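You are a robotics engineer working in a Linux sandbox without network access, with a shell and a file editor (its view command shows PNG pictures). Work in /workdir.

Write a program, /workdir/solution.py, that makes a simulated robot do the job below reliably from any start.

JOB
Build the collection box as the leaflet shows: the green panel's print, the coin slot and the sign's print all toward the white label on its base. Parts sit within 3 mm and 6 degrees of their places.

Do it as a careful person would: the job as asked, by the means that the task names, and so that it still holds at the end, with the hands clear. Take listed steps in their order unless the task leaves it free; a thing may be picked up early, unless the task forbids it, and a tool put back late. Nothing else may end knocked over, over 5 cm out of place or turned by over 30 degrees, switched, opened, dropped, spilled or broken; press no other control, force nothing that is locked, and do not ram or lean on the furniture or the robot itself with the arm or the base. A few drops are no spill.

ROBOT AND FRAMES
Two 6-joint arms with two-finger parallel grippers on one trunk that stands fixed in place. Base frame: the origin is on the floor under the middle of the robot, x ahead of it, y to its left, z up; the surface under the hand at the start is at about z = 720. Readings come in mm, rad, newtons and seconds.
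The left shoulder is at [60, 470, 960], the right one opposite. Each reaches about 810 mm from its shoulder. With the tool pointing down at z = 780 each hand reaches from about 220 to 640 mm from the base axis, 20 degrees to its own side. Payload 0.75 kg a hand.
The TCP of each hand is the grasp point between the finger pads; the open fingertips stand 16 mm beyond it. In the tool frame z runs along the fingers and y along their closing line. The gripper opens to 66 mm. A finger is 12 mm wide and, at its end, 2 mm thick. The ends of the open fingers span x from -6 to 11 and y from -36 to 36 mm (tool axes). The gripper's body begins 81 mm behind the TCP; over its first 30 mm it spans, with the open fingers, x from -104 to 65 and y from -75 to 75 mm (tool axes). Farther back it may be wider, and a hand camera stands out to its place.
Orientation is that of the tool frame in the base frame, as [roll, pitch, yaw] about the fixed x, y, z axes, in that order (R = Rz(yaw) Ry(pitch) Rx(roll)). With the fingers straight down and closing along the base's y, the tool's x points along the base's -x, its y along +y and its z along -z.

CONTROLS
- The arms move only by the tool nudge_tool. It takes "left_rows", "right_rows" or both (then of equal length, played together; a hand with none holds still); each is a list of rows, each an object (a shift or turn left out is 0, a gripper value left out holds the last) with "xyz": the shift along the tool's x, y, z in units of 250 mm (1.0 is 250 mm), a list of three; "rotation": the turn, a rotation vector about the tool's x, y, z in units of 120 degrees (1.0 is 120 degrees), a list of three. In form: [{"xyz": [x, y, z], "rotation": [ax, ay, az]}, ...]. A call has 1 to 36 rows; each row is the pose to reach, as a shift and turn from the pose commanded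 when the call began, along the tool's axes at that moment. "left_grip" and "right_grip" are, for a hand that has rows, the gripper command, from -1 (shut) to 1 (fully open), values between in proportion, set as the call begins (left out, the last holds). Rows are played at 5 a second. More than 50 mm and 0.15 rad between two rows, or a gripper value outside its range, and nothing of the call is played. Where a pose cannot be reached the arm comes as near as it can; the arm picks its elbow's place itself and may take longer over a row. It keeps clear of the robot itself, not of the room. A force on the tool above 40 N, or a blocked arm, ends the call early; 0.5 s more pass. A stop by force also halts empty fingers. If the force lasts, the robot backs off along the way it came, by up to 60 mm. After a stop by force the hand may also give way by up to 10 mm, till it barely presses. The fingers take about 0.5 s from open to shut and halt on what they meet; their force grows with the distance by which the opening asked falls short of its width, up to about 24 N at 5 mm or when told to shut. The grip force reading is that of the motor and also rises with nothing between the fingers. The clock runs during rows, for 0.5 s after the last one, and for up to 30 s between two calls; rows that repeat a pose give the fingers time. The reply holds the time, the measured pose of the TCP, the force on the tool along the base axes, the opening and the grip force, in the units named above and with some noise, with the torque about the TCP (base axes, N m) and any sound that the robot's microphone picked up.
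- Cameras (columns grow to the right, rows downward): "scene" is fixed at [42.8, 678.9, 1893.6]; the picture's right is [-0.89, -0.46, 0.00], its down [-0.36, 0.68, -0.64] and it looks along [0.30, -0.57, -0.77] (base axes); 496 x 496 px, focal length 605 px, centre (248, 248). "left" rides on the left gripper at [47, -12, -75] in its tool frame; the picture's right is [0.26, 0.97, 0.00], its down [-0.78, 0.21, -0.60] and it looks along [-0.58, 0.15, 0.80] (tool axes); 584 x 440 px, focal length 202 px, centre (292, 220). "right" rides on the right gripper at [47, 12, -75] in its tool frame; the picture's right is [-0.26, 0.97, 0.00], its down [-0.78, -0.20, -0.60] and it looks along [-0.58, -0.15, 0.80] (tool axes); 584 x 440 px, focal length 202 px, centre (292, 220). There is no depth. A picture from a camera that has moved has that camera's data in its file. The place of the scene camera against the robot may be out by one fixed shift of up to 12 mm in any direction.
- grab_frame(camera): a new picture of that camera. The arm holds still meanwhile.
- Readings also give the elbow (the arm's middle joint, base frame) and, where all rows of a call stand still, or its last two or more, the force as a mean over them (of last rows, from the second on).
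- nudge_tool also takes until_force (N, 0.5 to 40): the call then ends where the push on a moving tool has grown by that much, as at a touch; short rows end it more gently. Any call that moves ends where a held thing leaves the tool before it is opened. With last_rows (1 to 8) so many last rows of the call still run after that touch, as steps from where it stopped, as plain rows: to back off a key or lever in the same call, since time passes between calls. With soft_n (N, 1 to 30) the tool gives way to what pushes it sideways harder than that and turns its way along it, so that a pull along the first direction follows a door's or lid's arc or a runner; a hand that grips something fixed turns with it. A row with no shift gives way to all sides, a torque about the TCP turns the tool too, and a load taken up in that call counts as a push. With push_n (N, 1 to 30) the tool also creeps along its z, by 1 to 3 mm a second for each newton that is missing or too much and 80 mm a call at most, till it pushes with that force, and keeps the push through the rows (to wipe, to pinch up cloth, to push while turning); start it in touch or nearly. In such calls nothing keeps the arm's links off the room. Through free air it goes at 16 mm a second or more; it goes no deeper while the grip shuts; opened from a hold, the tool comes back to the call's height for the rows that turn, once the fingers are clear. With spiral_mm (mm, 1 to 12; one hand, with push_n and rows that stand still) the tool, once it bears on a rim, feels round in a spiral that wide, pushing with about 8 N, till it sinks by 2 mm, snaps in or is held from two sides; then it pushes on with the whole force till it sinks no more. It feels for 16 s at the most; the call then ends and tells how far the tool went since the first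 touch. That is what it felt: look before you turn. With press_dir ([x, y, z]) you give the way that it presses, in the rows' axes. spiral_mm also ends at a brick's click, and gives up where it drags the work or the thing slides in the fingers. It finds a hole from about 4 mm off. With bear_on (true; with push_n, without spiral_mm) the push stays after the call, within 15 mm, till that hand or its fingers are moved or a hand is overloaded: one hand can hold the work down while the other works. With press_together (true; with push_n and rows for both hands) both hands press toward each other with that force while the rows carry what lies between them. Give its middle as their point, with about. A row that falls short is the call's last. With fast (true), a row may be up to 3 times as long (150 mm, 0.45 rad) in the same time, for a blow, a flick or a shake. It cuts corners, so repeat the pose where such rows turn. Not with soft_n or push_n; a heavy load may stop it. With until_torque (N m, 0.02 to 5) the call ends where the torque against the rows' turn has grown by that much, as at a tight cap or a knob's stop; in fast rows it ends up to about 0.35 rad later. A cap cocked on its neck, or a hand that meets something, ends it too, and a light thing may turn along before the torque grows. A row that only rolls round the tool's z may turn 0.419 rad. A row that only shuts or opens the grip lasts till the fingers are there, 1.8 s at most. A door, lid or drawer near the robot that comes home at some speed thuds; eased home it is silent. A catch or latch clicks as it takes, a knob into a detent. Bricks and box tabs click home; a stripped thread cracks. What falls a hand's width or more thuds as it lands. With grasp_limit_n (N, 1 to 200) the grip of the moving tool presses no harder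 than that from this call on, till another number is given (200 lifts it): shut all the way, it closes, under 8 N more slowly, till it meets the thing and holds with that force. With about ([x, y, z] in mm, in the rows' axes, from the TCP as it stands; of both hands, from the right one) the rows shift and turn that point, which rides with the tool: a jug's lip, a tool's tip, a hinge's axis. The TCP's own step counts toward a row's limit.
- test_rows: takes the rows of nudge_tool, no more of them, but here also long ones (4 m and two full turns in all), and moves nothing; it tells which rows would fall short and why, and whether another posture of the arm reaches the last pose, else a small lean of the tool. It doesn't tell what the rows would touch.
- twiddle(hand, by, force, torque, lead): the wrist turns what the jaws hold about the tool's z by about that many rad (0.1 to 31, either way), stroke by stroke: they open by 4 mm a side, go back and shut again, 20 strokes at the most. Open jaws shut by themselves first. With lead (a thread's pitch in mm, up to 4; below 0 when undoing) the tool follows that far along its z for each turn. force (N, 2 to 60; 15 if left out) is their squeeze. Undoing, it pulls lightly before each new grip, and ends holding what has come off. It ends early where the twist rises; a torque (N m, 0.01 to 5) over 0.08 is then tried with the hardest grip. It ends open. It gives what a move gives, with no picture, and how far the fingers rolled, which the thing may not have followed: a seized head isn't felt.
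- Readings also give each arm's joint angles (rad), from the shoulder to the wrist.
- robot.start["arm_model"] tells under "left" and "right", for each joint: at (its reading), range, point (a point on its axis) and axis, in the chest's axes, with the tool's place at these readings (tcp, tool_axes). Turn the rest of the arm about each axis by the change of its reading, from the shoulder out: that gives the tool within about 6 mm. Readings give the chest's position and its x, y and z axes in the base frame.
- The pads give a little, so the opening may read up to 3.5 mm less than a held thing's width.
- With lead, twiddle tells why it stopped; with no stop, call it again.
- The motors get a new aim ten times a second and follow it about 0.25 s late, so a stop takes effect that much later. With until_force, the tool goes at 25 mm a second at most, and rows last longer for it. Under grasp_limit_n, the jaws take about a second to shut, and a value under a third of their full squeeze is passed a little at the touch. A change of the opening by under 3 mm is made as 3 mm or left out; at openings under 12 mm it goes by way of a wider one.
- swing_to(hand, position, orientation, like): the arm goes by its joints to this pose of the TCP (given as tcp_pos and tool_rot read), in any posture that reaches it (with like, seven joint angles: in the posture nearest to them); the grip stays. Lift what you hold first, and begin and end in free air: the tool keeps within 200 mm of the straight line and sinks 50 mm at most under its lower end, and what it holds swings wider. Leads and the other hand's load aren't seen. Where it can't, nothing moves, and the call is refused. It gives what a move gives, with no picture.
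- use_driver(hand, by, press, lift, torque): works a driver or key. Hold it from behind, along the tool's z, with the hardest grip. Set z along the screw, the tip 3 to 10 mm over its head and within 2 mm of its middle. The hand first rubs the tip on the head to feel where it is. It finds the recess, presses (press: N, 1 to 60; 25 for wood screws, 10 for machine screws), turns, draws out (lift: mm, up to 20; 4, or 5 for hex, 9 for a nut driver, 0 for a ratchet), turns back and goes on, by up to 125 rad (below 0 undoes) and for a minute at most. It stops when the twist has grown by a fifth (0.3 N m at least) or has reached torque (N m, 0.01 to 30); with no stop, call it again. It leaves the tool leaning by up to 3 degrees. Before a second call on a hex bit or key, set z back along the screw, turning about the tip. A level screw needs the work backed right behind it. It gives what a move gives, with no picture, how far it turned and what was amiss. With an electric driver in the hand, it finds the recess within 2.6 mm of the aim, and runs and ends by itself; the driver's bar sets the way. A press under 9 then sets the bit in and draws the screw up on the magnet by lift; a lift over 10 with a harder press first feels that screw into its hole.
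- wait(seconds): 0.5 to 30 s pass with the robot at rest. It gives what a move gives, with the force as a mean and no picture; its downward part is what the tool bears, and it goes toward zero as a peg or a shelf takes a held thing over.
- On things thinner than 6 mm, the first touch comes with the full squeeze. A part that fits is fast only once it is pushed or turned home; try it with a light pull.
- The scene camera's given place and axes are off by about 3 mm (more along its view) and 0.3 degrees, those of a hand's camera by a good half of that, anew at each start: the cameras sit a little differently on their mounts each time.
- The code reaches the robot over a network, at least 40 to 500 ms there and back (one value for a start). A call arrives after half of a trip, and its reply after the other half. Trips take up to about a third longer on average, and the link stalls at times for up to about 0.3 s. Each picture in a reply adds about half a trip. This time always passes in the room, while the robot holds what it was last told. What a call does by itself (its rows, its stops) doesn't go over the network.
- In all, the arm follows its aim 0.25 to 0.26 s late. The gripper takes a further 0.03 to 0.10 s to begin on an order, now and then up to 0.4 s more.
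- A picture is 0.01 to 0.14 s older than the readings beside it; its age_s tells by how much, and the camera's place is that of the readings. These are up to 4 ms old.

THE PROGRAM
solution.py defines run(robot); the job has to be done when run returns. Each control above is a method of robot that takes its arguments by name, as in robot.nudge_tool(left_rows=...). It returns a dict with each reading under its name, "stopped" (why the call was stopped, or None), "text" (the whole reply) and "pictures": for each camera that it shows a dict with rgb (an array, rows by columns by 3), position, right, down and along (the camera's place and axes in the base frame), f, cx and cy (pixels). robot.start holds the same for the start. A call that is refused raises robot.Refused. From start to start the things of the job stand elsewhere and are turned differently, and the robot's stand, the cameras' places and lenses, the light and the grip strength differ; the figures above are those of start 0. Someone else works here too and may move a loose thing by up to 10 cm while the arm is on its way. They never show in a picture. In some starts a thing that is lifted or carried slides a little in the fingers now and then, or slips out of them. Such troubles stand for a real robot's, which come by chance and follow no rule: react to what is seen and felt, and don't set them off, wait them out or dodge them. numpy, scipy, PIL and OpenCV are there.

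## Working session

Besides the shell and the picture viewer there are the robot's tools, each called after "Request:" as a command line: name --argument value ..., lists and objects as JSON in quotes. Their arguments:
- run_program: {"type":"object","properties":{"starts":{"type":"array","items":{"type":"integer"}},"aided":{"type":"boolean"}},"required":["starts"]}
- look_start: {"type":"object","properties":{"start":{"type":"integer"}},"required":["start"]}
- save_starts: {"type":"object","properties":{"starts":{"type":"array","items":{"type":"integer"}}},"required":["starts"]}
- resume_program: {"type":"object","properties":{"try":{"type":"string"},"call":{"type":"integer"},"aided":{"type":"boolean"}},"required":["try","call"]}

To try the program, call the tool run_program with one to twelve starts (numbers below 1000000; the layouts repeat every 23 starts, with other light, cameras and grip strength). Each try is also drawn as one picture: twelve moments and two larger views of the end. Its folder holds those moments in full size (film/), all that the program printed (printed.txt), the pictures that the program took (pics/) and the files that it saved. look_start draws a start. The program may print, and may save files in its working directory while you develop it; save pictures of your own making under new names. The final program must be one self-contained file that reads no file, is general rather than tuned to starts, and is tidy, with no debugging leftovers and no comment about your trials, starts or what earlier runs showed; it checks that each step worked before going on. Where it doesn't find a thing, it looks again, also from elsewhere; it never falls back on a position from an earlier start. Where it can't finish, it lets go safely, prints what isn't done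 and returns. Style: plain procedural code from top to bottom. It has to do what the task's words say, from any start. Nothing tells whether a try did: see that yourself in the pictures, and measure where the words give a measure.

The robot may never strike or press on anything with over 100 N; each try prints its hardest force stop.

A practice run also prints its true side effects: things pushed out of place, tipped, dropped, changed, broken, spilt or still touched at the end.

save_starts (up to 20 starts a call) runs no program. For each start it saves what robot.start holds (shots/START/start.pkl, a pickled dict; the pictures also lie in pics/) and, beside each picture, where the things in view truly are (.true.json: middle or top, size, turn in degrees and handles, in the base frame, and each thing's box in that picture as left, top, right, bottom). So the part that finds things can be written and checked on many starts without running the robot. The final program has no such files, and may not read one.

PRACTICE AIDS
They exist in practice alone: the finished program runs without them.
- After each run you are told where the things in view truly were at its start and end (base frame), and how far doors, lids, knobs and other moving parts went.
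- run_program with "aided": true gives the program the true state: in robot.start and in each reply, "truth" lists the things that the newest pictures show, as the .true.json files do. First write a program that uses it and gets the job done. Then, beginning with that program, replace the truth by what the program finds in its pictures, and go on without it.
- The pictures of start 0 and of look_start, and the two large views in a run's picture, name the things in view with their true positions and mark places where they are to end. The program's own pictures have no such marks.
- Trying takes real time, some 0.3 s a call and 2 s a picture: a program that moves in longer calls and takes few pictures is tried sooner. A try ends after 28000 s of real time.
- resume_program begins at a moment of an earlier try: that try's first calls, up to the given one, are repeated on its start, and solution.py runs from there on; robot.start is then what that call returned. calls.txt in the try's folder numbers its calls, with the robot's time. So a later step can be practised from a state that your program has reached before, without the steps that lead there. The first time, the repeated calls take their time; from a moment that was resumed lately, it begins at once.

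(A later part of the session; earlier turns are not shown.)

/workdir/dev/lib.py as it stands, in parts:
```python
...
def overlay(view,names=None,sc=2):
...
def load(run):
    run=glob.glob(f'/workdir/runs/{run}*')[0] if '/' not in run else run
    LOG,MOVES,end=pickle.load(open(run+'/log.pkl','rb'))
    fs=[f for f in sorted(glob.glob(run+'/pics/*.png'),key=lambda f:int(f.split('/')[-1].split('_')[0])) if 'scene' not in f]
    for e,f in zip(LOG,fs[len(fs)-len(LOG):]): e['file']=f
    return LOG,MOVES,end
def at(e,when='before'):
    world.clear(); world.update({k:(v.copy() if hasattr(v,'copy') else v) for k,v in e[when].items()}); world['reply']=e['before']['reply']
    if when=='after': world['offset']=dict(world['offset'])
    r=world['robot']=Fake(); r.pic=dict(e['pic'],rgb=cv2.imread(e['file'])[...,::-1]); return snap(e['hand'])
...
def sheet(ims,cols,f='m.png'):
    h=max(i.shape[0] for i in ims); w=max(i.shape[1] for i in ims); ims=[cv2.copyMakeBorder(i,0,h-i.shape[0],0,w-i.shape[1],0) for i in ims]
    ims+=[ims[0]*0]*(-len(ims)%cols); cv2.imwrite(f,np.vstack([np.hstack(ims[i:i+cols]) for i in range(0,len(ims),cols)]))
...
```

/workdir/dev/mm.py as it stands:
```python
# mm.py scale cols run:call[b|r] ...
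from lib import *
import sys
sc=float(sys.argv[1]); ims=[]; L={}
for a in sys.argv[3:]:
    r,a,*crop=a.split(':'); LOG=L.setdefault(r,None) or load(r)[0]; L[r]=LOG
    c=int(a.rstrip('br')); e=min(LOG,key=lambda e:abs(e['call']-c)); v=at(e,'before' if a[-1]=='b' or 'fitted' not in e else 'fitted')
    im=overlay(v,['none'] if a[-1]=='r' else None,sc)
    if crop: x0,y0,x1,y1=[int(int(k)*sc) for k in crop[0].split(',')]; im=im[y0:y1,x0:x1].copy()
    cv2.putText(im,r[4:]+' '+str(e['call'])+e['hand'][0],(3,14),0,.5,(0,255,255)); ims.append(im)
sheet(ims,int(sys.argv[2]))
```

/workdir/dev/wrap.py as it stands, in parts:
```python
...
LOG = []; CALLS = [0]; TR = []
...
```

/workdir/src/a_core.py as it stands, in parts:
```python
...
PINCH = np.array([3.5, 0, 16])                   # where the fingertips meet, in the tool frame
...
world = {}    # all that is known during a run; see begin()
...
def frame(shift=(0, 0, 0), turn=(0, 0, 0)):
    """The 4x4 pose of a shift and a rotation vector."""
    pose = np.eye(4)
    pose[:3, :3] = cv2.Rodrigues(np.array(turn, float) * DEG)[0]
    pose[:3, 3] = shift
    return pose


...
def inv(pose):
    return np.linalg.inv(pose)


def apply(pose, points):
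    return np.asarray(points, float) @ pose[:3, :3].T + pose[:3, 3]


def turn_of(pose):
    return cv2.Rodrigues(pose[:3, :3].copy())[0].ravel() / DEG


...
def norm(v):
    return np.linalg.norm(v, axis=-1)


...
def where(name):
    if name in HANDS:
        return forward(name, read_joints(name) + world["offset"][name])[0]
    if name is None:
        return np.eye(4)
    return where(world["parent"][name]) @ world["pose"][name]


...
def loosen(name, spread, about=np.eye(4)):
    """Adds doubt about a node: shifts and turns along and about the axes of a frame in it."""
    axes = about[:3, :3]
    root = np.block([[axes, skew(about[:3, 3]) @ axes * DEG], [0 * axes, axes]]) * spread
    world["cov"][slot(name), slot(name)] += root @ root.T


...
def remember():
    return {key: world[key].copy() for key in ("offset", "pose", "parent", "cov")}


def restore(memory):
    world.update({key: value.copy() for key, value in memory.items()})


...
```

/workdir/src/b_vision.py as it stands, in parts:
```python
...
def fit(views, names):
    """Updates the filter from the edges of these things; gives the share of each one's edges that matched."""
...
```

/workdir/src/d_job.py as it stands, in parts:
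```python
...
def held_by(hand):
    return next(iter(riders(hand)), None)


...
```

Request:
run_program --starts '[101,104,108,114,117,122]' --aided true

```text
start 101: the program ran to its end; ended at 321 s after 261 calls; force stops 0; side effects: none; picture: runs/017_start101/film.png
truly, at the start (base frame, mm): collection box base middle [506.0, -67.0, 732.0], turned -120.0 degrees; grooved post middle [408.0, -222.0, 784.0], turned 84.0 degrees; grooved post middle [402.0, -282.0, 784.0], turned 174.0 degrees; grooved post middle [397.0, -342.0, 784.0], turned 84.0 degrees; grooved post middle [391.0, -401.0, 784.0], turned -6.0 degrees; front panel middle [496.0, -335.0, 775.0], turned -90.0 degrees; side pane middle [496.0, -459.0, 775.0], turned -90.0 degrees; back panel middle [586.0, -335.0, 775.0], turned -90.0 degrees; side pane middle [582.0, -459.0, 775.0], turned -90.0 degrees; slotted lid middle [395.0, 119.0, 738.0], turned -91.0 degrees; egg-shaped sign middle [422.0, 307.0, 776.0], turned -116.0 degrees; post block middle [399.0, -312.0, 733.0], turned -96.0 degrees; panel block middle [539.0, -397.0, 730.0], turned -90.0 degrees; cross arm middle [540.0, -600.0, 771.0], turned 0.0 degrees; branch stand middle [540.0, -600.0, 759.0], turned -90.0 degrees; candelabrum stem middle [470.0, -685.0, 772.0], turned -90.0 degrees
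truly, at the end (base frame, mm): collection box base middle [335.0, -70.0, 732.0], turned -100.0 degrees; grooved post middle [392.0, -31.0, 786.0], turned 170.0 degrees; grooved post middle [297.0, -15.0, 786.0], turned -100.0 degrees; grooved post middle [375.0, -126.0, 786.0], turned 80.0 degrees; grooved post middle [518.0, -154.0, 730.0], turned -176.0 degrees; front panel middle [496.0, -335.0, 775.0], turned -90.0 degrees; side pane middle [496.0, -459.0, 775.0], turned -90.0 degrees; back panel middle [586.0, -335.0, 775.0], turned -90.0 degrees; side pane middle [582.0, -459.0, 775.0], turned -90.0 degrees; slotted lid middle [395.0, 119.0, 738.0], turned -91.0 degrees; egg-shaped sign middle [422.0, 307.0, 776.0], turned -116.0 degrees; post block middle [395.0, -314.0, 733.0], turned -96.0 degrees; sign block middle [424.0, 305.0, 729.0], turned -116.0 degrees; panel block middle [539.0, -397.0, 730.0], turned -90.0 degrees; cross arm middle [540.0, -600.0, 771.0], turned 0.0 degrees
Not done: post 4, back panel, first pane, second pane, front panel, lid, sign

start 104: the program ran to its end; ended at 422 s after 300 calls; force stops 0; side effects: alms back is still touched; picture: runs/017_start104/film.png
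truly, at the start (base frame, mm): collection box base middle [534.0, -26.0, 732.0], turned -97.0 degrees; grooved post middle [435.0, -224.0, 784.0], turned 82.0 degrees; grooved post middle [427.0, -283.0, 784.0], turned 172.0 degrees; grooved post middle [419.0, -343.0, 784.0], turned 82.0 degrees; grooved post middle [411.0, -402.0, 784.0], turned -8.0 degrees; front panel middle [529.0, -244.0, 775.0], turned -84.0 degrees; side pane middle [541.0, -367.0, 775.0], turned -84.0 degrees; back panel middle [619.0, -235.0, 775.0], turned -84.0 degrees; side pane middle [627.0, -359.0, 775.0], turned -84.0 degrees; slotted lid middle [515.0, 164.0, 738.0], turned -105.0 degrees; egg-shaped sign middle [380.0, 334.0, 776.0], turned -84.0 degrees; post block middle [423.0, -313.0, 733.0], turned -98.0 degrees; panel block middle [578.0, -301.0, 730.0], turned -84.0 degrees; cross arm middle [540.0, -550.0, 771.0], turned 0.0 degrees; branch stand middle [540.0, -550.0, 759.0], turned -90.0 degrees; candelabrum stem middle [470.0, -635.0, 772.0], turned -90.0 degrees
truly, at the end (base frame, mm): collection box base middle [352.0, -43.0, 732.0], turned -91.0 degrees; grooved post middle [401.0, 3.0, 786.0], turned 179.0 degrees; grooved post middle [305.0, 6.0, 786.0], turned -91.0 degrees; grooved post middle [399.0, -92.0, 786.0], turned 89.0 degrees; grooved post middle [303.0, -90.0, 786.0], turned -2.0 degrees; front panel middle [528.0, -243.0, 775.0], turned -85.0 degrees; side pane middle [541.0, -367.0, 775.0], turned -85.0 degrees; back panel middle [396.0, -48.0, 908.0], turned -91.0 degrees; side pane middle [624.0, -358.0, 775.0], turned -85.0 degrees; slotted lid middle [515.0, 164.0, 738.0], turned -105.0 degrees; egg-shaped sign middle [380.0, 334.0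, 776.0], turned -84.0 degrees; sign block middle [382.0, 334.0, 729.0], turned -84.0 degrees; post block middle [421.0, -314.0, 733.0], turned -98.0 degrees; panel block middle [577.0, -301.0, 730.0], turned -85.0 degrees; rooster cart leaflet middle [771.0, -220.0, 853.0], turned 90.0 degrees
, full_matrices=False)[1:]
                   ~~~~~~~~~~~~~^^^^^^^^^^^^^^^^^^^^^^^^^^^^
    u, s, vh = gufunc(a, signature=signature)
               ~~~~~~^^^^^^^^^^^^^^^^^^^^^^^^
    raise LinAlgError("SVD did not converge")
numpy.linalg.LinAlgError: SVD did not converge

start 108: the program ran to its end; ended at 422 s after 245 calls; force stops 1, the hardest at 40 N; side effects: none; picture: runs/017_start108/film.png
truly, at the start (base frame, mm): collection box base middle [519.0, -84.0, 732.0], turned -53.0 degrees; grooved post middle [417.0, -284.0, 784.0], turned 60.0 degrees; grooved post middle [387.0, -337.0, 784.0], turned 150.0 degrees; grooved post middle [357.0, -389.0, 784.0], turned 60.0 degrees; grooved post middle [328.0, -441.0, 784.0], turned -30.0 degrees; front panel middle [527.0, -277.0, 775.0], turned -95.0 degrees; side pane middle [517.0, -400.0, 775.0], turned -95.0 degrees; back panel middle [617.0, -285.0, 775.0], turned -95.0 degrees; side pane middle [602.0, -408.0, 775.0], turned -95.0 degrees; slotted lid middle [443.0, 130.0, 738.0], turned -60.0 degrees; egg-shaped sign middle [522.0, 294.0, 776.0], turned -116.0 degrees; post block middle [372.0, -363.0, 733.0], turned -120.0 degrees; panel block middle [565.0, -342.0, 730.0], turned -95.0 degrees; cross arm middle [540.0, -600.0, 771.0], turned 0.0 degrees; branch stand middle [540.0, -600.0, 759.0], turned -90.0 degrees; candelabrum stem middle [470.0, -685.0, 772.0], turned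 -90.0 degrees
truly, at the end (base frame, mm): collection box base middle [334.0, -105.0, 732.0], turned -76.0 degrees; grooved post middle [417.0, -284.0, 784.0], turned 61.0 degrees; grooved post middle [388.0, -337.0, 784.0], turned 151.0 degrees; grooved post middle [358.0, -389.0, 784.0], turned 61.0 degrees; grooved post middle [515.0, 28.0, 730.0], turned 157.0 degrees; front panel middle [527.0, -277.0, 775.0], turned -95.0 degrees; side pane middle [517.0, -400.0, 775.0], turned -95.0 degrees; back panel middle [617.0, -285.0, 775.0], turned -95.0 degrees; side pane middle [602.0, -408.0, 775.0], turned -95.0 degrees; slotted lid middle [443.0, 130.0, 738.0], turned -60.0 degrees; egg-shaped sign middle [522.0, 294.0, 776.0], turned -116.0 degrees; post block middle [373.0, -363.0, 733.0], turned -119.0 degrees; sign block middle [524.0, 293.0, 729.0], turned -116.0 degrees; panel block middle [565.0, -342.0, 730.0], turned -95.0 degrees; cross arm middle [540.0, -600.0, 771.0], turned 0.0 degrees
Not done: post 1, post 2, post 3, post 4, back panel, first pane, second pane, front panel, lid, sign

start 114: the program ran to its end; ended at 835 s after 440 calls; force stops 0; side effects: none; picture: runs/017_start114/film.png
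truly, at the start (base frame, mm): collection box base middle [475.0, -14.0, 732.0], turned -107.0 degrees; grooved post middle [372.0, -205.0, 784.0], turned 108.0 degrees; grooved post middle [391.0, -262.0, 784.0], turned -162.0 degrees; grooved post middle [410.0, -319.0, 784.0], turned 108.0 degrees; grooved post middle [429.0, -376.0, 784.0], turned 18.0 degrees; front panel middle [512.0, -268.0, 775.0], turned -91.0 degrees; side pane middle [510.0, -392.0, 775.0], turned -91.0 degrees; back panel middle [602.0, -269.0, 775.0], turned -91.0 degrees; side pane middle [596.0, -393.0, 775.0], turned -91.0 degrees; slotted lid middle [559.0, 188.0, 738.0], turned -98.0 degrees; egg-shaped sign middle [599.0, 326.0, 776.0], turned -77.0 degrees; post block middle [400.0, -291.0, 733.0], turned -72.0 degrees; panel block middle [554.0, -331.0, 730.0], turned -91.0 degrees; cross arm middle [540.0, -550.0, 771.0], turned 0.0 degrees; branch stand middle [540.0, -550.0, 759.0], turned -90.0 degrees; candelabrum stem middle [470.0, -635.0, 772.0], turned -90.0 degrees
truly, at the end (base frame, mm): collection box base middle [360.0, -42.0, 732.0], turned -91.0 degrees; grooved post middle [311.0, -89.0, 786.0], turned -1.0 degrees; grooved post middle [407.0, -91.0, 786.0], turned 89.0 degrees; grooved post middle [409.0, 5.0, 786.0], turned 179.0 degrees; front panel middle [310.0, -41.0, 793.0], turned -91.0 degrees; side pane middle [361.0, 9.0, 793.0], turned -1.0 degrees; back panel middle [411.0, -43.0, 793.0], turned -91.0 degrees; side pane middle [359.0, -92.0, 793.0], turned -1.0 degrees; slotted lid middle [360.0, -42.0, 854.0], turned -91.0 degrees; egg-shaped sign middle [365.0, -42.0, 909.0], turned -91.0 degrees; post block middle [400.0, -289.0, 733.0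], turned -71.0 degrees; panel block middle [549.0, -331.0, 730.0], turned -91.0 degrees; cross arm middle [540.0, -550.0, 771.0], turned 0.0 degrees; sign block middle [598.0, 326.0, 729.0], turned -77.0 degrees; branch stand middle [540.0, -550.0, 759.0], turned -90.0 degrees; candelabrum stem middle [470.0, -635.0, 772.0], turned -90.0 degrees
The collection box is built.

start 117: the program ran to its end; ended at 218 s after 146 calls; force stops 0; side effects: none; picture: runs/017_start117/film.png
truly, at the start (base frame, mm): collection box base middle [543.0, -3.0, 732.0], turned -102.0 degrees; grooved post middle [400.0, -229.0, 784.0], turned 93.0 degrees; grooved post middle [403.0, -289.0, 784.0], turned -177.0 degrees; grooved post middle [405.0, -349.0, 784.0], turned 93.0 degrees; grooved post middle [408.0, -409.0, 784.0], turned 3.0 degrees; front panel middle [497.0, -252.0, 775.0], turned -81.0 degrees; side pane middle [517.0, -374.0, 775.0], turned -81.0 degrees; back panel middle [586.0, -237.0, 775.0], turned -81.0 degrees; side pane middle [602.0, -360.0, 775.0], turned -81.0 degrees; slotted lid middle [507.0, 191.0, 738.0], turned -117.0 degrees; egg-shaped sign middle [454.0, 365.0, 776.0], turned -78.0 degrees; post block middle [404.0, -319.0, 733.0], turned -87.0 degrees; panel block middle [550.0, -306.0, 730.0], turned -81.0 degrees; sign block middle [456.0, 365.0, 729.0], turned -78.0 degrees; cross arm middle [540.0, -550.0, 771.0], turned 0.0 degrees
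truly, at the end (base frame, mm): collection box base middle [368.0, -42.0, 732.0], turned -93.0 degrees; grooved post middle [400.0, -229.0, 784.0], turned 92.0 degrees; grooved post middle [402.0, -289.0, 784.0], turned -178.0 degrees; grooved post middle [333.0, 76.0, 743.0], turned -93.0 degrees; grooved post middle [419.0, 3.0, 786.0], turned 176.0 degrees; front panel middle [497.0, -252.0, 775.0], turned -81.0 degrees; side pane middle [517.0, -374.0, 775.0], turned -81.0 degrees; back panel middle [586.0, -237.0, 775.0], turned -81.0 degrees; side pane middle [602.0, -360.0, 775.0], turned -81.0 degrees; slotted lid middle [507.0, 191.0, 738.0], turned -117.0 degrees; egg-shaped sign middle [454.0, 365.0, 776.0], turned -78.0 degrees; post block middle [404.0, -319.0, 733.0], turned -88.0 degrees; sign block middle [456.0, 365.0, 729.0], turned -78.0 degrees; panel block middle [550.0, -306.0, 730.0], turned -81.0 degrees; cross arm middle [540.0, -550.0, 771.0], turned 0.0 degrees; branch stand middle [540.0, -550.0, 759.0], turned -90.0 degrees
Not done: post 2, post 3, post 4, back panel, first pane, second pane, front panel, lid, sign

start 122: the program ran to its end; ended at 696 s after 517 calls; force stops 0; side effects: none; picture: runs/017_start122/film.png
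truly, at the start (base frame, mm): collection box base middle [520.0, -35.0, 732.0], turned -117.0 degrees; grooved post middle [418.0, -280.0, 784.0], turned 98.0 degrees; grooved post middle [426.0, -339.0, 784.0], turned -172.0 degrees; grooved post middle [435.0, -399.0, 784.0], turned 98.0 degrees; grooved post middle [443.0, -458.0, 784.0], turned 8.0 degrees; front panel middle [529.0, -240.0, 775.0], turned -91.0 degrees; side pane middle [527.0, -364.0, 775.0], turned -91.0 degrees; back panel middle [619.0, -242.0, 775.0], turned -91.0 degrees; side pane middle [613.0, -366.0, 775.0], turned -91.0 degrees; slotted lid middle [520.0, 164.0, 738.0], turned -92.0 degrees; egg-shaped sign middle [573.0, 326.0, 776.0], turned -77.0 degrees; post block middle [431.0, -369.0, 733.0], turned -82.0 degrees; panel block middle [571.0, -303.0, 730.0], turned -91.0 degrees; cross arm middle [540.0, -600.0, 771.0], turned 0.0 degrees; branch stand middle [540.0, -600.0, 759.0], turned -90.0 degrees; rooster cart leaflet middle [771.0, -270.0, 853.0], turned 90.0 degrees
truly, at the end (base frame, mm): collection box base middle [358.0, -48.0, 732.0], turned -96.0 degrees; grooved post middle [315.0, 5.0, 786.0], turned -96.0 degrees; grooved post middle [400.0, -101.0, 786.0], turned 84.0 degrees; grooved post middle [305.0, -91.0, 786.0], turned -6.0 degrees; front panel middle [307.0, -42.0, 793.0], turned -96.0 degrees; side pane middle [352.0, -98.0, 793.0], turned -6.0 degrees; slotted lid middle [357.0, -47.0, 854.0], turned -96.0 degrees; egg-shaped sign middle [361.0, -48.0, 909.0], turned -96.0 degrees; post block middle [430.0, -371.0, 733.0], turned -81.0 degrees; panel block middle [566.0, -304.0, 730.0], turned -92.0 degrees; sign block middle [575.0, 326.0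, 729.0], turned -77.0 degrees; cross arm middle [540.0, -600.0, 771.0], turned 0.0 degrees
The collection box is built.
```

```bash
cd /workdir; python3 dev/sm.py 017
```

```text
017_start101 drag-r drag-r | p1@46 h.. | p2@91 h... | p3@134 h.. | p4@172 h !slid 4/8@199 !unseen 19.20@199 !unseen 19.20@202 refound-base@205 !unseen 19.20@209 !unseen 19.20@214 !unseen 19.20@218 !unseen 19.20@222 !unseen 19.20@226 !slid 5/2@236 !unseen 19.20@236 !slid 4/3@242 !unseen 19.20@242 !slid 5/3@246 !unseen 19.20@246 !unseen 19.20@250 !unseen 19.20@254 END@261
017_start104 NO-base@2 NO-base@4 NO-postblock@9 NO-panelblock@9 drag-r refound-base@14 drag-r | p1@41 h.. h.. | p2@104 h.. | p3@149 h.. | p4@190 h... | back@231 !slid 3/2@249 h !unseen 1.90@264 !unseen 1.90@267 h...     raise LinAlgError("SVD did not converge")
 numpy.linalg.LinAlgError: SVD did not converge
 END@300
017_start108 NO-signblock@2 NO-signblock@4 drag-r | p1@31 h.. h.. !unseen 19.00@93 !unseen 19.00@99 !slid 3/1@106 h !unseen 19.00@113. h.. h.. h.. h.. h.. h.. {241 stopped in row 20 (right hand): the force on the tool passed its limit at} END@245
017_start114 NO-signblock@2 drag-r | p1@31 h.. | p2@76 h.. | p3@119 h.. | p4@157 h.. | back@192 h... | first@228 h... | second@265 h... pr0.89 | front@308 h.... | lid@352 h... pr0.20 | sign@398 h... END@440
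017_start117 drag-r refound-base@14 drag-r | p1@37 h.. | p2@79 !unseen 19.00@99 !unseen 19.00@103 !unseen 19.00@107 !unseen 19.00@111 !unseen 19.00@115 !unseen 19.00@119 !unseen 19.00@123 !unseen 19.00@127 !unseen 19.00@131 !unseen 19.00@135 !slid 3/5@139 !unseen 19.00@139 END@146
017_start122 NO-signblock@2 NO-signblock@4 NO-postblock@9 drag-r | p1@36 h.. h.. | p2@99 h.. | p3@136 h.. | p4@179 h.. h.. | back@241 h... | first@286 h... | second@327 !slid 3/1@350 h... pr0.92 | front@374 !slid 3/1@390 h... | lid@418 | lid@428 refound-lid@430 | lid@431 h... pr0.27 | sign@471 h... END@517
```

```bash
cd /workdir && sed -n '/post 2 grip/,$p' runs/017_start117/trace.txt | head -24 | cut -c1-150; sed -n '/post 4 grip/,$p' runs/017_start101/trace.txt | head -34 | cut -c1-150; cd dev; python3 mm.py 1 3 017_start117:93 017_start117:98 017_start117:99 017_start101:191 017_start101:198 017_start101:199
```

```text
 79   140 post 2 grip [  1.   0.  66.   0. 180.   0.] [0.43, 0.8, 0.35, 0.36]
 81   142 fit r 0.94 pblock=0.94(0.2)
 83   144 fit r 0.97 pblock=0.95(0.3) p2=0.92(0.2)
 86   147 fit r 0.93 pblock=0.95(0.5) p2=0.87(0.7)
 91   154 gap 19.00
 94   159 fit r 0.54 p2=0.54(2.1)
 94   159 fit r 0.54 p2=0.54(3.1)
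 94   159 in hand [-2.54  0.71 -0.28  0.87  3.68 -0.3 ]
 95   159 fit l 0.96 base=0.96(0.2)
 99   171 fit l 0.93 base=0.95(0.1) p1=0.76(0.3)
 99   171 fit rl 0.77 p2=0.48(0.4) base=0.97(2.1) p1=0.85(2.2)
 99   171 fit rl 0.80 p2=0.52(2.0) base=0.97(1.7) p1=0.86(1.9)
 99   171 !unseen 19.00
100   171 fit l 0.96 base=0.96(0.0)
103   173 fit l 0.94 base=0.96(0.0) p1=0.76(0.3)
103   173 fit rl 0.81 p2=0.53(0.3) base=0.97(0.4) p1=0.90(0.5)
103   173 fit rl 0.81 p2=0.57(4.3) base=0.97(0.4) p1=0.90(0.6)
103   173 !unseen 19.00
104   173 fit l 0.96 base=0.96(0.0)
107   176 fit l 0.93 base=0.96(0.0) p1=0.73(0.4)
107   176 fit rl 0.82 p2=0.54(0.3) base=0.97(0.8) p1=0.90(0.8)
107   176 fit rl 0.80 p2=0.51(1.9) base=0.97(0.8) p1=0.90(0.8)
107   176 !unseen 19.00
108   176 fit l 0.96 base=0.96(0.1)
172   219 post 4 grip [   0.      1.     66.    127.28 -127.28    0.  ] [0.38, 0.78, 0.6, 0.73]
174   220 fit r 0.94 pblock=0.94(0.5)
176   222 fit r 0.93 pblock=0.93(0.5) p4=0.87(0.5)
178   224 fit r 0.92 pblock=0.95(0.8) p4=0.87(0.6)
180   228 gap 19.00
183   232 fit r 0.49 p4=0.49(1.7)
183   232 fit r 0.49 p4=0.49(1.4)
183   232 in hand [-0.88 -1.41  0.01 -1.68 -0.4  -1.21]
184   232 fit l 0.93 base=0.93(0.1)
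187   236 fit l 0.94 base=0.93(0.1) p1=0.87(0.2) p2=0.91(0.2) p3=0.72(0.3)
187   236 fit rl 0.85 p4=0.62(1.1) base=0.95(1.9) p1=0.86(1.9) p2=0.91(2.2) p3=0.91(1.5)
187   236 fit rl 0.86 p4=0.66(1.6) base=0.95(2.8) p1=0.86(2.9) p2=0.91(3.1) p3=0.91(2.5)
193   246 fit l 0.92 base=0.93(0.4) p1=0.84(0.4) p2=0.91(0.1) p3=0.64(0.5)
193   246 fit rl 0.90 p4=0.71(0.9) base=0.96(1.8) p1=0.87(2.5) p2=0.92(2.1) p3=0.89(1.6)
193   246 fit rl 0.90 p4=0.71(1.5) base=0.96(1.8) p1=0.87(2.6) p2=0.93(2.1) p3=0.88(1.6)
196   251 hover [-1. -1.] A[2.  1.9 3.2] B[1.9 1.9 4.9] turn[ 5.  -4.7  0.4] base[360.6 -56.3 -98.1]
199   255 fit l 0.93 base=0.89(2.5) p1=0.87(2.7) p2=0.91(1.4) p3=0.47(4.3)
199   255 fit rl 0.73 p4=0.37(0.9) base=0.73(1.4) p1=0.87(1.5) p2=0.94(1.3) p3=0.83(1.2)
199   255 fit rl 0.77 p4=0.42(5.8) base=0.74(1.4) p1=0.87(1.6) p2=0.94(1.3) p3=0.84(1.2)
199   255 !slid 4/8 [-0.71  0.03  4.41] [-0.67  8.16 -0.14]
199   255 !unseen 19.20
202   261 fit l 0.63 base=0.66(4.3) p1=0.31(4.5) p2=0.69(4.0) p3=0.56(4.2) col 0.28/0.0
202   261 !unseen 19.20
205   266 fit l 0.61 base=0.61(10.5) col 0.33/0.9
205   266 detect base True [340.65 -64.37 720.01  -0.     0.   -99.49]
206   266 fit l 0.94 base=0.94(0.1)
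209   269 fit l 0.92 base=0.92(0.1) p1=0.81(0.1) p2=0.89(0.1) p3=0.74(0.3)
209   269 fit rl 0.66 p4=0.43(1.2) base=0.83(2.1) p1=0.59(2.4) p2=0.90(1.8) p3=0.42(2.6)
209   269 fit rl 0.65 p4=0.38(4.2) base=0.83(2.1) p1=0.60(2.4) p2=0.90(1.8) p3=0.41(2.6)
209   269 !unseen 19.20
211   271 fit l 0.92 base=0.92(0.2)
214   272 fit l 0.92 base=0.92(0.0) p1=0.81(0.1) p2=0.89(0.2) p3=0.74(0.2)
214   272 fit rl 0.65 p4=0.41(0.8) base=0.85(0.4) p1=0.57(0.4) p2=0.91(0.5) p3=0.38(0.3)
214   272 fit rl 0.64 p4=0.35(3.2) base=0.85(0.5) p1=0.58(0.4) p2=0.91(0.6) p3=0.36(0.4)
```

View /workdir/dev/m.png

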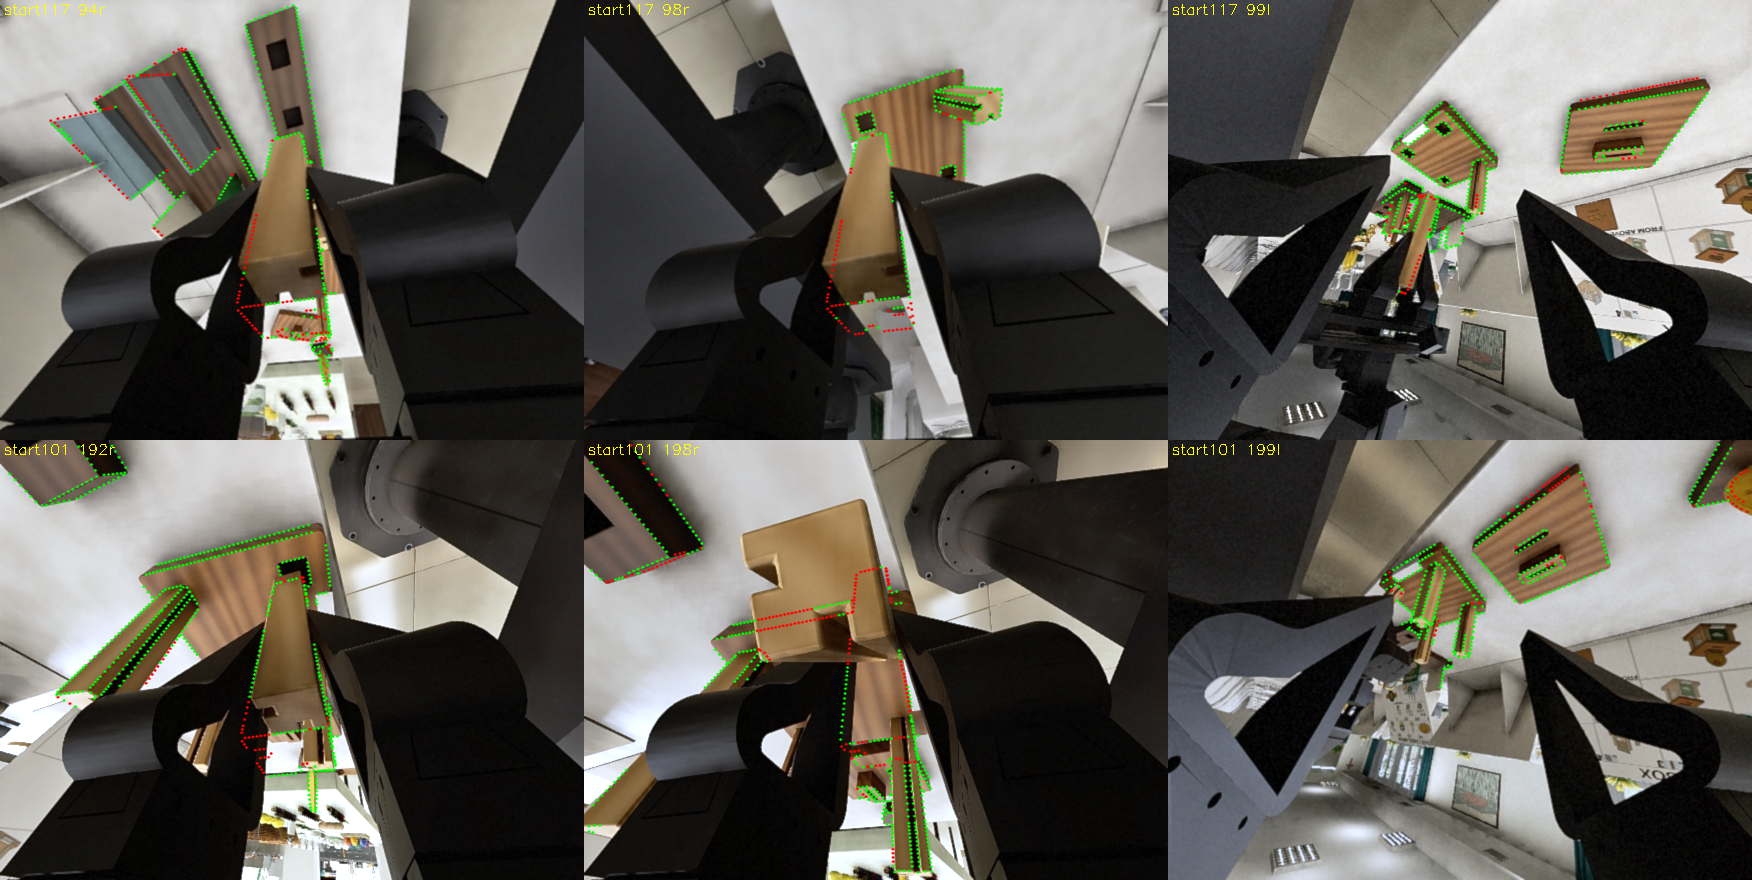

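```bash
cd /workdir/dev && cat > t21.py <<'E'
from lib import *
import sys,itertools
def wide(views,name):
    pinch=inv(world['pose'][name])@frame(PINCH); mem=remember(); tried=[]
    for dx,dz,a in itertools.product((-6,0,6),(-6,0,6,12,18),(-10,0,10)):
        world['pose'][name]=frame(PINCH+(dx,0,dz),(0,a,0))@frame(-PINCH)@world['pose'][name]
        loosen(name,[2,.2,2,.4,4,.4],pinch); s=fit(views,[name])[name]
        d=world['pose'][name]@inv(mem['pose'][name]); tried.append((s,*(apply(d,PINCH)-PINCH),turn_of(d)[1])); restore(mem)
    return np.array(sorted(tried,reverse=True))
for a in sys.argv[1:]:
    run,calls=a.split(':'); LOG=load(run)[0]
    for c in calls.split(','):
        e=min(LOG,key=lambda e:abs(e['call']-int(c))); v=at(e); name=held_by(e['hand']); t=time.time(); r=wide([v],name)
        far=[x for x in r if norm(x[1:]-r[0][1:])>4]
        print(run,e['call'],name,r[0],(abs(r[:,0]-r[0,0])<.03).sum(),'next',far[0],'%.1fs'%(time.time()-t),'tool down',inv(where(e['hand']))[:3,2])
E
(python3 t21.py 017_start117:48,52,94,98 017_start101:57,100,183 & python3 t21.py  017_start108:44,48,49,52 017_start104:244,248 017_start122:344,349,389; wait);  grep -h "in hand" ../runs/017*/trace.txt | cut -c1-70 | paste - -
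```

```text
017_start117 49 post 1 [ 0.89 -0.77 -0.03 -1.31 -0.19] 10 next [ 0.64 -3.11 -0.68 17.74 11.33] 2.1s tool down [ 0.15 -0.   -0.99]
017_start117 53 post 1 [ 0.91  0.03 -0.04 -0.06 -0.04] 6 next [0.66 5.75 0.13 0.93 5.63] 2.0s tool down [ 0.23  0.08 -0.97]
017_start117 94 post 2 [ 0.92 -0.34 -1.15  9.57 -0.29] 7 next [ 0.78 -9.36 -2.03 -4.05 16.34] 2.0s tool down [-0.   -0.01 -1.  ]
017_start117 98 post 2 [ 0.84  1.35  0.22  8.34 -4.27] 1 next [ 0.57 -0.47 -0.1  15.62  1.1 ] 2.0s tool down [ 0.02  0.08 -1.  ]
 62    88 in hand [ 0.01  0.   -0.05  0.05 -0.28  0.86]	104   138 in hand [-0.2  -0.42 -0.41 -0.05  0.52  0.32]
148   191 in hand [-0.36  0.26 -0.02  0.27  0.11  0.76]	183   232 in hand [-0.88 -1.41  0.01 -1.68 -0.4  -1.21]
 55    92 in hand [-0.84 -1.05  0.39 -1.    0.21  0.52]	120   181 in hand [-0.92 -0.47 -0.39 -0.29  0.96 -0.44]
160   235 in hand [ 0.1   0.83  0.97  0.92 -0.01  0.12]	203   291 in hand [-0.43  0.39 -0.15 -0.27  0.34  0.8 ]
249   355 in hand [ 2.98 -0.89 -4.61 -1.18 -1.65 -0.13]	 48    87 in hand [-1.6  -2.52 -2.29  1.56 -1.    2.71]
 46    98 in hand [ 0.44 -0.09  0.16  0.09 -0.36 -0.01]	 89   180 in hand [ 0.21  1.04 -0.49  0.96  0.1   0.05]
132   268 in hand [-1.12 -1.21  0.63 -0.72  0.75 -0.1 ]	170   337 in hand [ 0.47 -1.09  0.1  -1.18 -0.06  0.43]
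203   397 in hand [-0.24  0.2   0.29  0.27  0.31 -0.02]	240   470 in hand [ 0.1   0.36  0.2   0.28  0.07 -0.29]
278   543 in hand [-1.58  0.28  2.69 -0.09  0.3  -0.02]	320   616 in hand [-0.67  0.05 -0.03  0.1   0.31  0.11]
368   710 in hand [ 0.28  0.08  2.   -0.19 -0.18 -0.41]	409   776 in hand [ 1.34  0.01 -0.63  0.67 -0.69 -0.35]
 49    88 in hand [-0.03 -0.5   0.11  0.    0.1   0.36]	 94   159 in hand [-2.54  0.71 -0.28  0.87  3.68 -0.3 ]
 49    77 in hand [-1.12 -0.66  1.32 -0.07  0.28  0.29]	111   154 in hand [-0.14 -0.1   1.29  0.01  0.1   0.34]
150   202 in hand [ 0.8   1.7  -1.63  1.49  0.31  0.13]	195   264 in hand [ 0.46  0.27  0.43 -0.78 -0.49  0.11]
258   347 in hand [-0.23  0.42  0.51  0.36 -0.1   0.31]	299   407 in hand [ 0.06  0.82  0.99  0.31  0.46 -0.41]
345   472 in hand [ 0.33  0.35  0.44 -0.6   0.47  0.08]	386   526 in hand [-1.67  0.01 -0.09  0.06  0.79  0.08]
443   602 in hand [-0.34 -0.84  0.14 -0.06  0.2   0.1 ]	486   651 in hand [-0.17 -0.13 -0.1   0.54  0.05 -0.18]Traceback (most recent call last):
  File "/workdir/dev/t21.py", line 13, in <module>
    e=min(LOG,key=lambda e:abs(e['call']-int(c))); v=at(e); name=held_by(e['hand']); t=time.time(); r=wide([v],name)
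                                                                                                      ~~~~^^^^^^^^^^
  File "/workdir/dev/t21.py", line 4, in wide
    pinch=inv(world['pose'][name])@frame(PINCH); mem=remember(); tried=[]
              ~~~~~~~~~~~~~^^^^^^
KeyError: None
Traceback (most recent call last):
  File "/workdir/dev/t21.py", line 13, in <module>
    e=min(LOG,key=lambda e:abs(e['call']-int(c))); v=at(e); name=held_by(e['hand']); t=time.time(); r=wide([v],name)
                                                                                                      ~~~~^^^^^^^^^^
  File "/workdir/dev/t21.py", line 4, in wide
    pinch=inv(world['pose'][name])@frame(PINCH); mem=remember(); tried=[]
              ~~~~~~~~~~~~~^^^^^^
KeyError: None
```

```bash
cd /workdir/dev && (python3 t21.py 017_start101:183,186 017_start104:249,253 & python3 t21.py  017_start108:48,52 017_start122:345,349,389; wait); sed -n '/post 1 grip/,$p' ../runs/017_start108/trace.txt | head -50 | cut -c1-150;  python3 mm.py 1 3 017_start108:36 017_start108:41 017_start108:48 017_start108:60 017_start104:249 017_start104:263
```

```text
017_start101 183 post 4 [ 0.74  7.28  0.84 25.52  8.36] 1 next [ 0.7  -3.23  0.44 -5.98 15.67] 7.6s tool down [ 0.  0. -1.]
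017_start101 186 post 4 [ 0.69  1.71 -0.   20.54 -0.95] 3 next [ 0.68 -2.09 -0.31 21.69 -3.36] 7.1s tool down [-0.11 -0.09 -0.99]
017_start104 249 back panel [ 0.92  0.99 -2.81 -3.23  1.06] 6 next [ 0.92  0.66 -3.67  1.59  2.66] 8.4s tool down [-0.39 -0.04 -0.92]
017_start108 48 post 1 [ 0.61  0.23 -1.18 -3.79 -0.66] 1 next [ 0.53 -3.28 -2.05  6.75 -0.38] 7.4s tool down [ 0.12 -0.02 -0.99]
017_start108 52 post 1 [  0.59  -1.06  -0.17   2.23 -13.93] 1 next [ 0.5   1.75 -0.19 -6.46  0.69] 6.6s tool down [ 0.25  0.1  -0.96]
017_start122 345 second pane [ 0.94 -2.1   0.46  1.95 -1.14] 6 next [ 0.93 -1.07 -0.71  9.12  1.38] 6.9s tool down [-0. -0. -1.]
017_start122 349 second pane [ 0.94 -1.14 -0.13  1.33 -1.97] 3 next [ 0.85  2.13 -0.38  3.43  2.89] 3.4s tool down [-0.11  0.12 -0.99]
017_start122 389 front panel [0.92 0.93 0.23 2.72 0.67] 1 next [ 0.85  0.71 -0.45  8.35  0.32] 1.6s tool down [-0.1  -0.11 -0.99]
 31    63 post 1 grip [   0.      3.19   65.36  123.13 -123.13    8.61] [0.38, 0.83, 0.34, 0.41]
 33    65 fit r 0.93 pblock=0.93(0.8)
 36    68 fit r 0.94 pblock=0.93(0.8) p1=0.87(0.7)
 40    74 fit r 0.84 pblock=0.93(0.7) p1=0.77(1.0)
 45    82 gap 19.10
 48    87 fit r 0.48 p1=0.48(1.4)
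 48    87 fit r 0.49 p1=0.49(1.3)
 48    87 in hand [-1.6  -2.52 -2.29  1.56 -1.    2.71]
 49    87 fit l 0.95 base=0.95(1.0)
 53    98 fit l 0.95 base=0.95(0.3)
 53    98 fit rl 0.77 p1=0.57(1.0) base=0.95(6.2)
 53    98 fit rl 0.77 p1=0.58(1.0) base=0.95(6.3)
 57   105 fit l 0.95 base=0.95(0.1)
 57   105 fit rl 0.79 p1=0.57(0.4) base=0.96(2.2)
 57   105 fit rl 0.79 p1=0.59(3.8) base=0.92(2.0)
 58   108 hover [1. 1.] A[2.7 2.3 3.4] B[2.6 2.  5.1] turn[-5.1  4.8 -0.5] base[369.8 -79.8 -76.6]
 61   112 fit l 0.95 base=0.95(1.6)
 61   112 fit rl 0.79 p1=0.57(0.3) base=0.96(1.8)
 61   112 fit rl 0.78 p1=0.55(2.1) base=0.93(2.0)
 61   112    stroke (1.5, -3, -6, 0.7) A[ 1.  -0.2  0.3] B[ 0.9 -0.2  1.6] turn[-4.3  4.   0.2] base[368.6 -81.  -76.6]
 64   118 fit l 0.94 base=0.94(1.0)
 64   118 fit rl 0.79 p1=0.58(0.4) base=0.95(0.8)
 64   118 fit rl 0.79 p1=0.58(0.4) base=0.95(0.8)
 64   118    stroke (1.5, -3, -6, 0.7) A[ 0.9 -0.3  0.5] B[ 0.8 -0.4  2. ] turn[-4.2  4.1 -0.2] base[367.5 -81.4 -76.3]
 67   125 fit l 0.96 base=0.96(1.7)
 70   126 fit l 0.96 base=0.96(0.0)
 70   126 fit rl 0.80 p1=0.61(0.2) base=0.97(2.5)
 70   126 fit rl 0.80 p1=0.61(0.2) base=0.97(2.5)
 73   132 fit l 0.95 base=0.95(0.2)
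 73   132 fit rl 0.80 p1=0.61(0.1) base=0.96(1.4)
 73   132 fit rl 0.79 p1=0.59(3.8) base=0.93(1.7)
 77   139 hover [1. 1.] A[0.9 3.4 2.5] B[0.9 3.3 4.2] turn[-5.   4.8 -0. ] base[366.5 -82.6 -76. ]
 80   143 fit l 0.95 base=0.95(1.4)
 80   143 fit rl 0.79 p1=0.57(0.5) base=0.95(2.3)
 80   143 fit rl 0.78 p1=0.56(0.5) base=0.95(2.3)
 80   143    stroke (1.5, -3, -6, 0.7) A[ 0.7 -0.4  1.1] B[ 0.7 -0.6  2.4] turn[-4.4  3.9 -0.4] base[365.3 -82.3 -76.1]
 83   149 fit l 0.95 base=0.95(0.5)
 83   149 fit rl 0.79 p1=0.58(0.2) base=0.95(0.7)
 83   149 fit rl 0.79 p1=0.59(0.2) base=0.95(0.7)
 83   149    stroke (1.5, -3, -6, 0.7) A[ 0.7 -0.5  0.7] B[ 0.6 -0.5  2.1] turn[-4.1  3.9  0. ] base[364.6 -82.3 -75.9]
 86   156 fit l 0.96 base=0.96(2.0)
 89   158 fit l 0.96 base=0.96(0.0)
 89   158 fit rl 0.78 p1=0.57(0.4) base=0.97(2.5)
 89   158 fit rl 0.78 p1=0.58(0.4) base=0.97(2.5)
 93   164 fit l 0.95 base=0.95(0.2)
 93   164 fit rl 0.78 p1=0.56(0.1) base=0.96(1.0)
 93   164 fit rl 0.80 p1=0.59(3.5) base=0.96(1.0)
 93   164 !unseen 19.00
 96   170 fit l 0.96 base=0.96(0.2)
 99   172 fit l 0.96 base=0.96(0.1)Traceback (most recent call last):
  File "/workdir/dev/t21.py", line 13, in <module>
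    e=min(LOG,key=lambda e:abs(e['call']-int(c))); v=at(e); name=held_by(e['hand']); t=time.time(); r=wide([v],name)
                                                                                                      ~~~~^^^^^^^^^^
  File "/workdir/dev/t21.py", line 4, in wide
    pinch=inv(world['pose'][name])@frame(PINCH); mem=remember(); tried=[]
              ~~~~~~~~~~~~~^^^^^^
KeyError: None
```

View /workdir/dev/m.png

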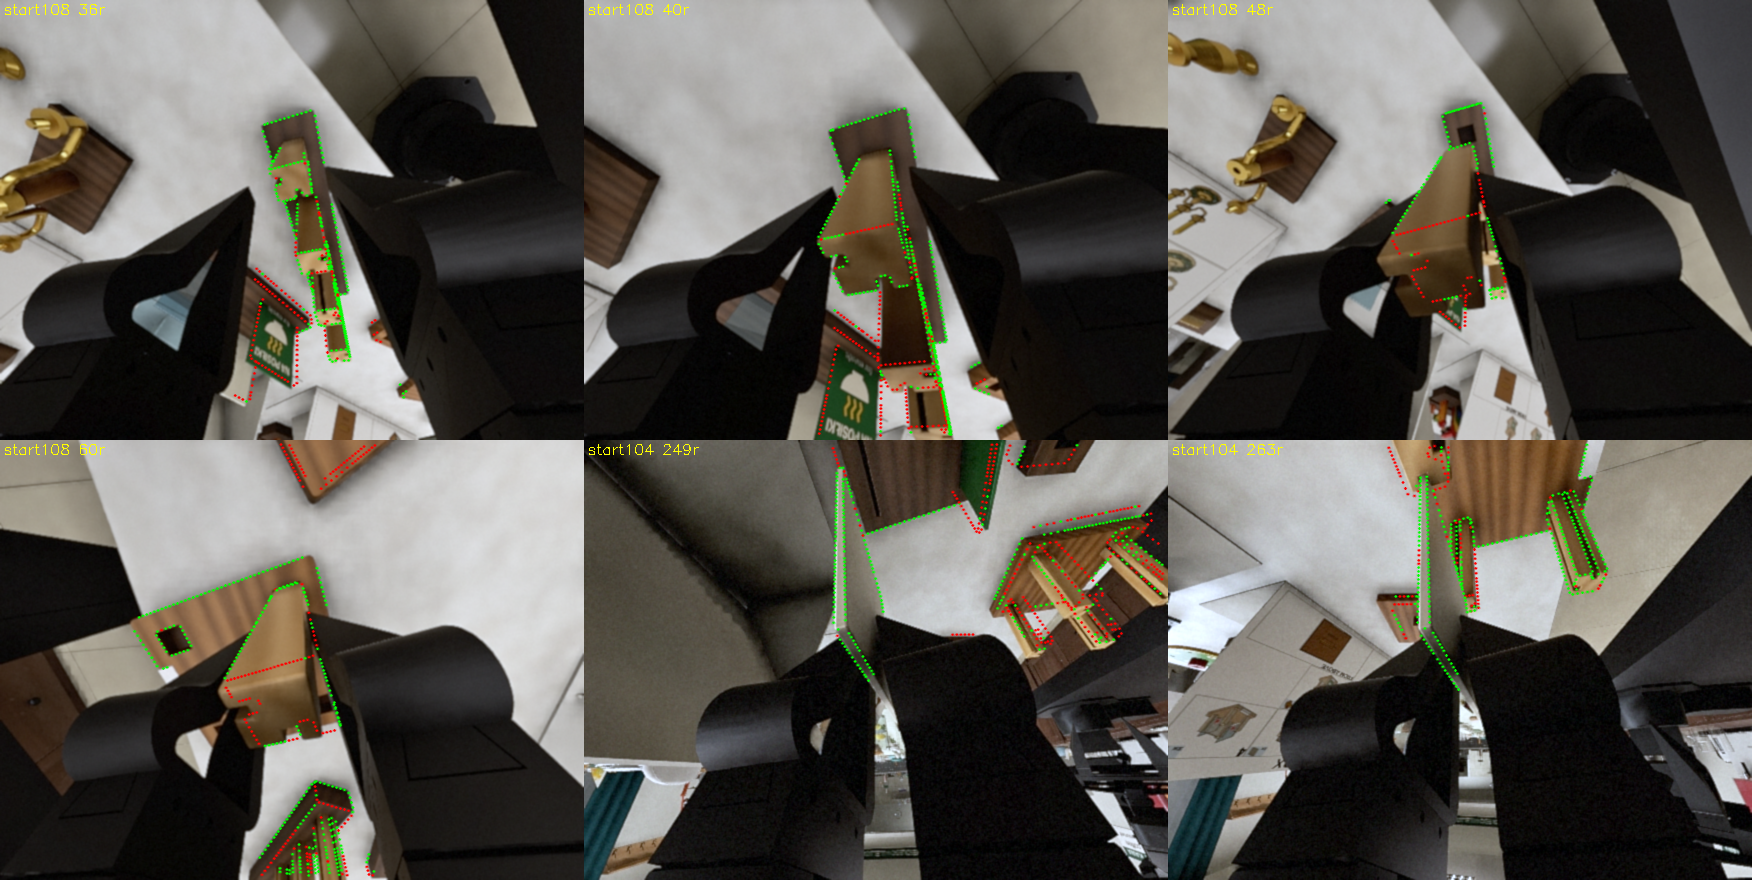

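```bash
cd /workdir/dev && cat > t22.py <<'E'
from lib import *
import sys,itertools
ims=[]; rng=np.random.default_rng(0)
for a in sys.argv[1:]:
    run,c=a.split(':'); LOG=load(run)[0]
    e=min(LOG,key=lambda e:abs(e['call']-int(c))); v=at(e); name=held_by(e['hand']); mem=remember(); tried=[]
    pinch=inv(world['pose'][name])@frame(PINCH); ims.append(overlay(v,[name],2)[200:760,380:780])
    for k in range(120):
        world['pose'][name]=frame(PINCH+rng.normal(size=3)*(3,1,8)+(0,0,4),rng.normal(size=3)*(1.5,6,1.5))@frame(-PINCH)@world['pose'][name]
        loosen(name,[2,1,2,1,3,1],pinch); s=fit([v],[name])[name]
        d=world['pose'][name]@inv(mem['pose'][name]); tried.append((s,np.r_[apply(d,PINCH)-PINCH,turn_of(d)],remember())); restore(mem)
    tried.sort(key=lambda t:-t[0]); print(a,[('%.2f'%t[0],t[1].round(1).tolist()) for t in tried[:3]]); restore(tried[0][2]); ims.append(overlay(v,[name],2)[200:760,380:780])
sheet(ims,4)
E
OMP_NUM_THREADS=1 python3 t22.py 017_start108:48 017_start101:183
```

```text
017_start108:48 [('0.81', [-0.7, -1.7, -1.7, -1.5, 0.2, 0.3]), ('0.81', [-1.6, -2.4, -1.3, -1.4, 0.2, 0.4]), ('0.81', [-1.1, -2.1, -1.2, -1.4, 0.2, 0.2])]
017_start101:183 [('0.90', [-1.1, 0.6, 29.7, -0.2, 3.5, 1.2]), ('0.88', [-0.8, 0.0, 29.0, -0.4, 3.0, -1.7]), ('0.87', [-1.1, 0.5, 29.6, -0.2, 3.4, 1.8])]
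```

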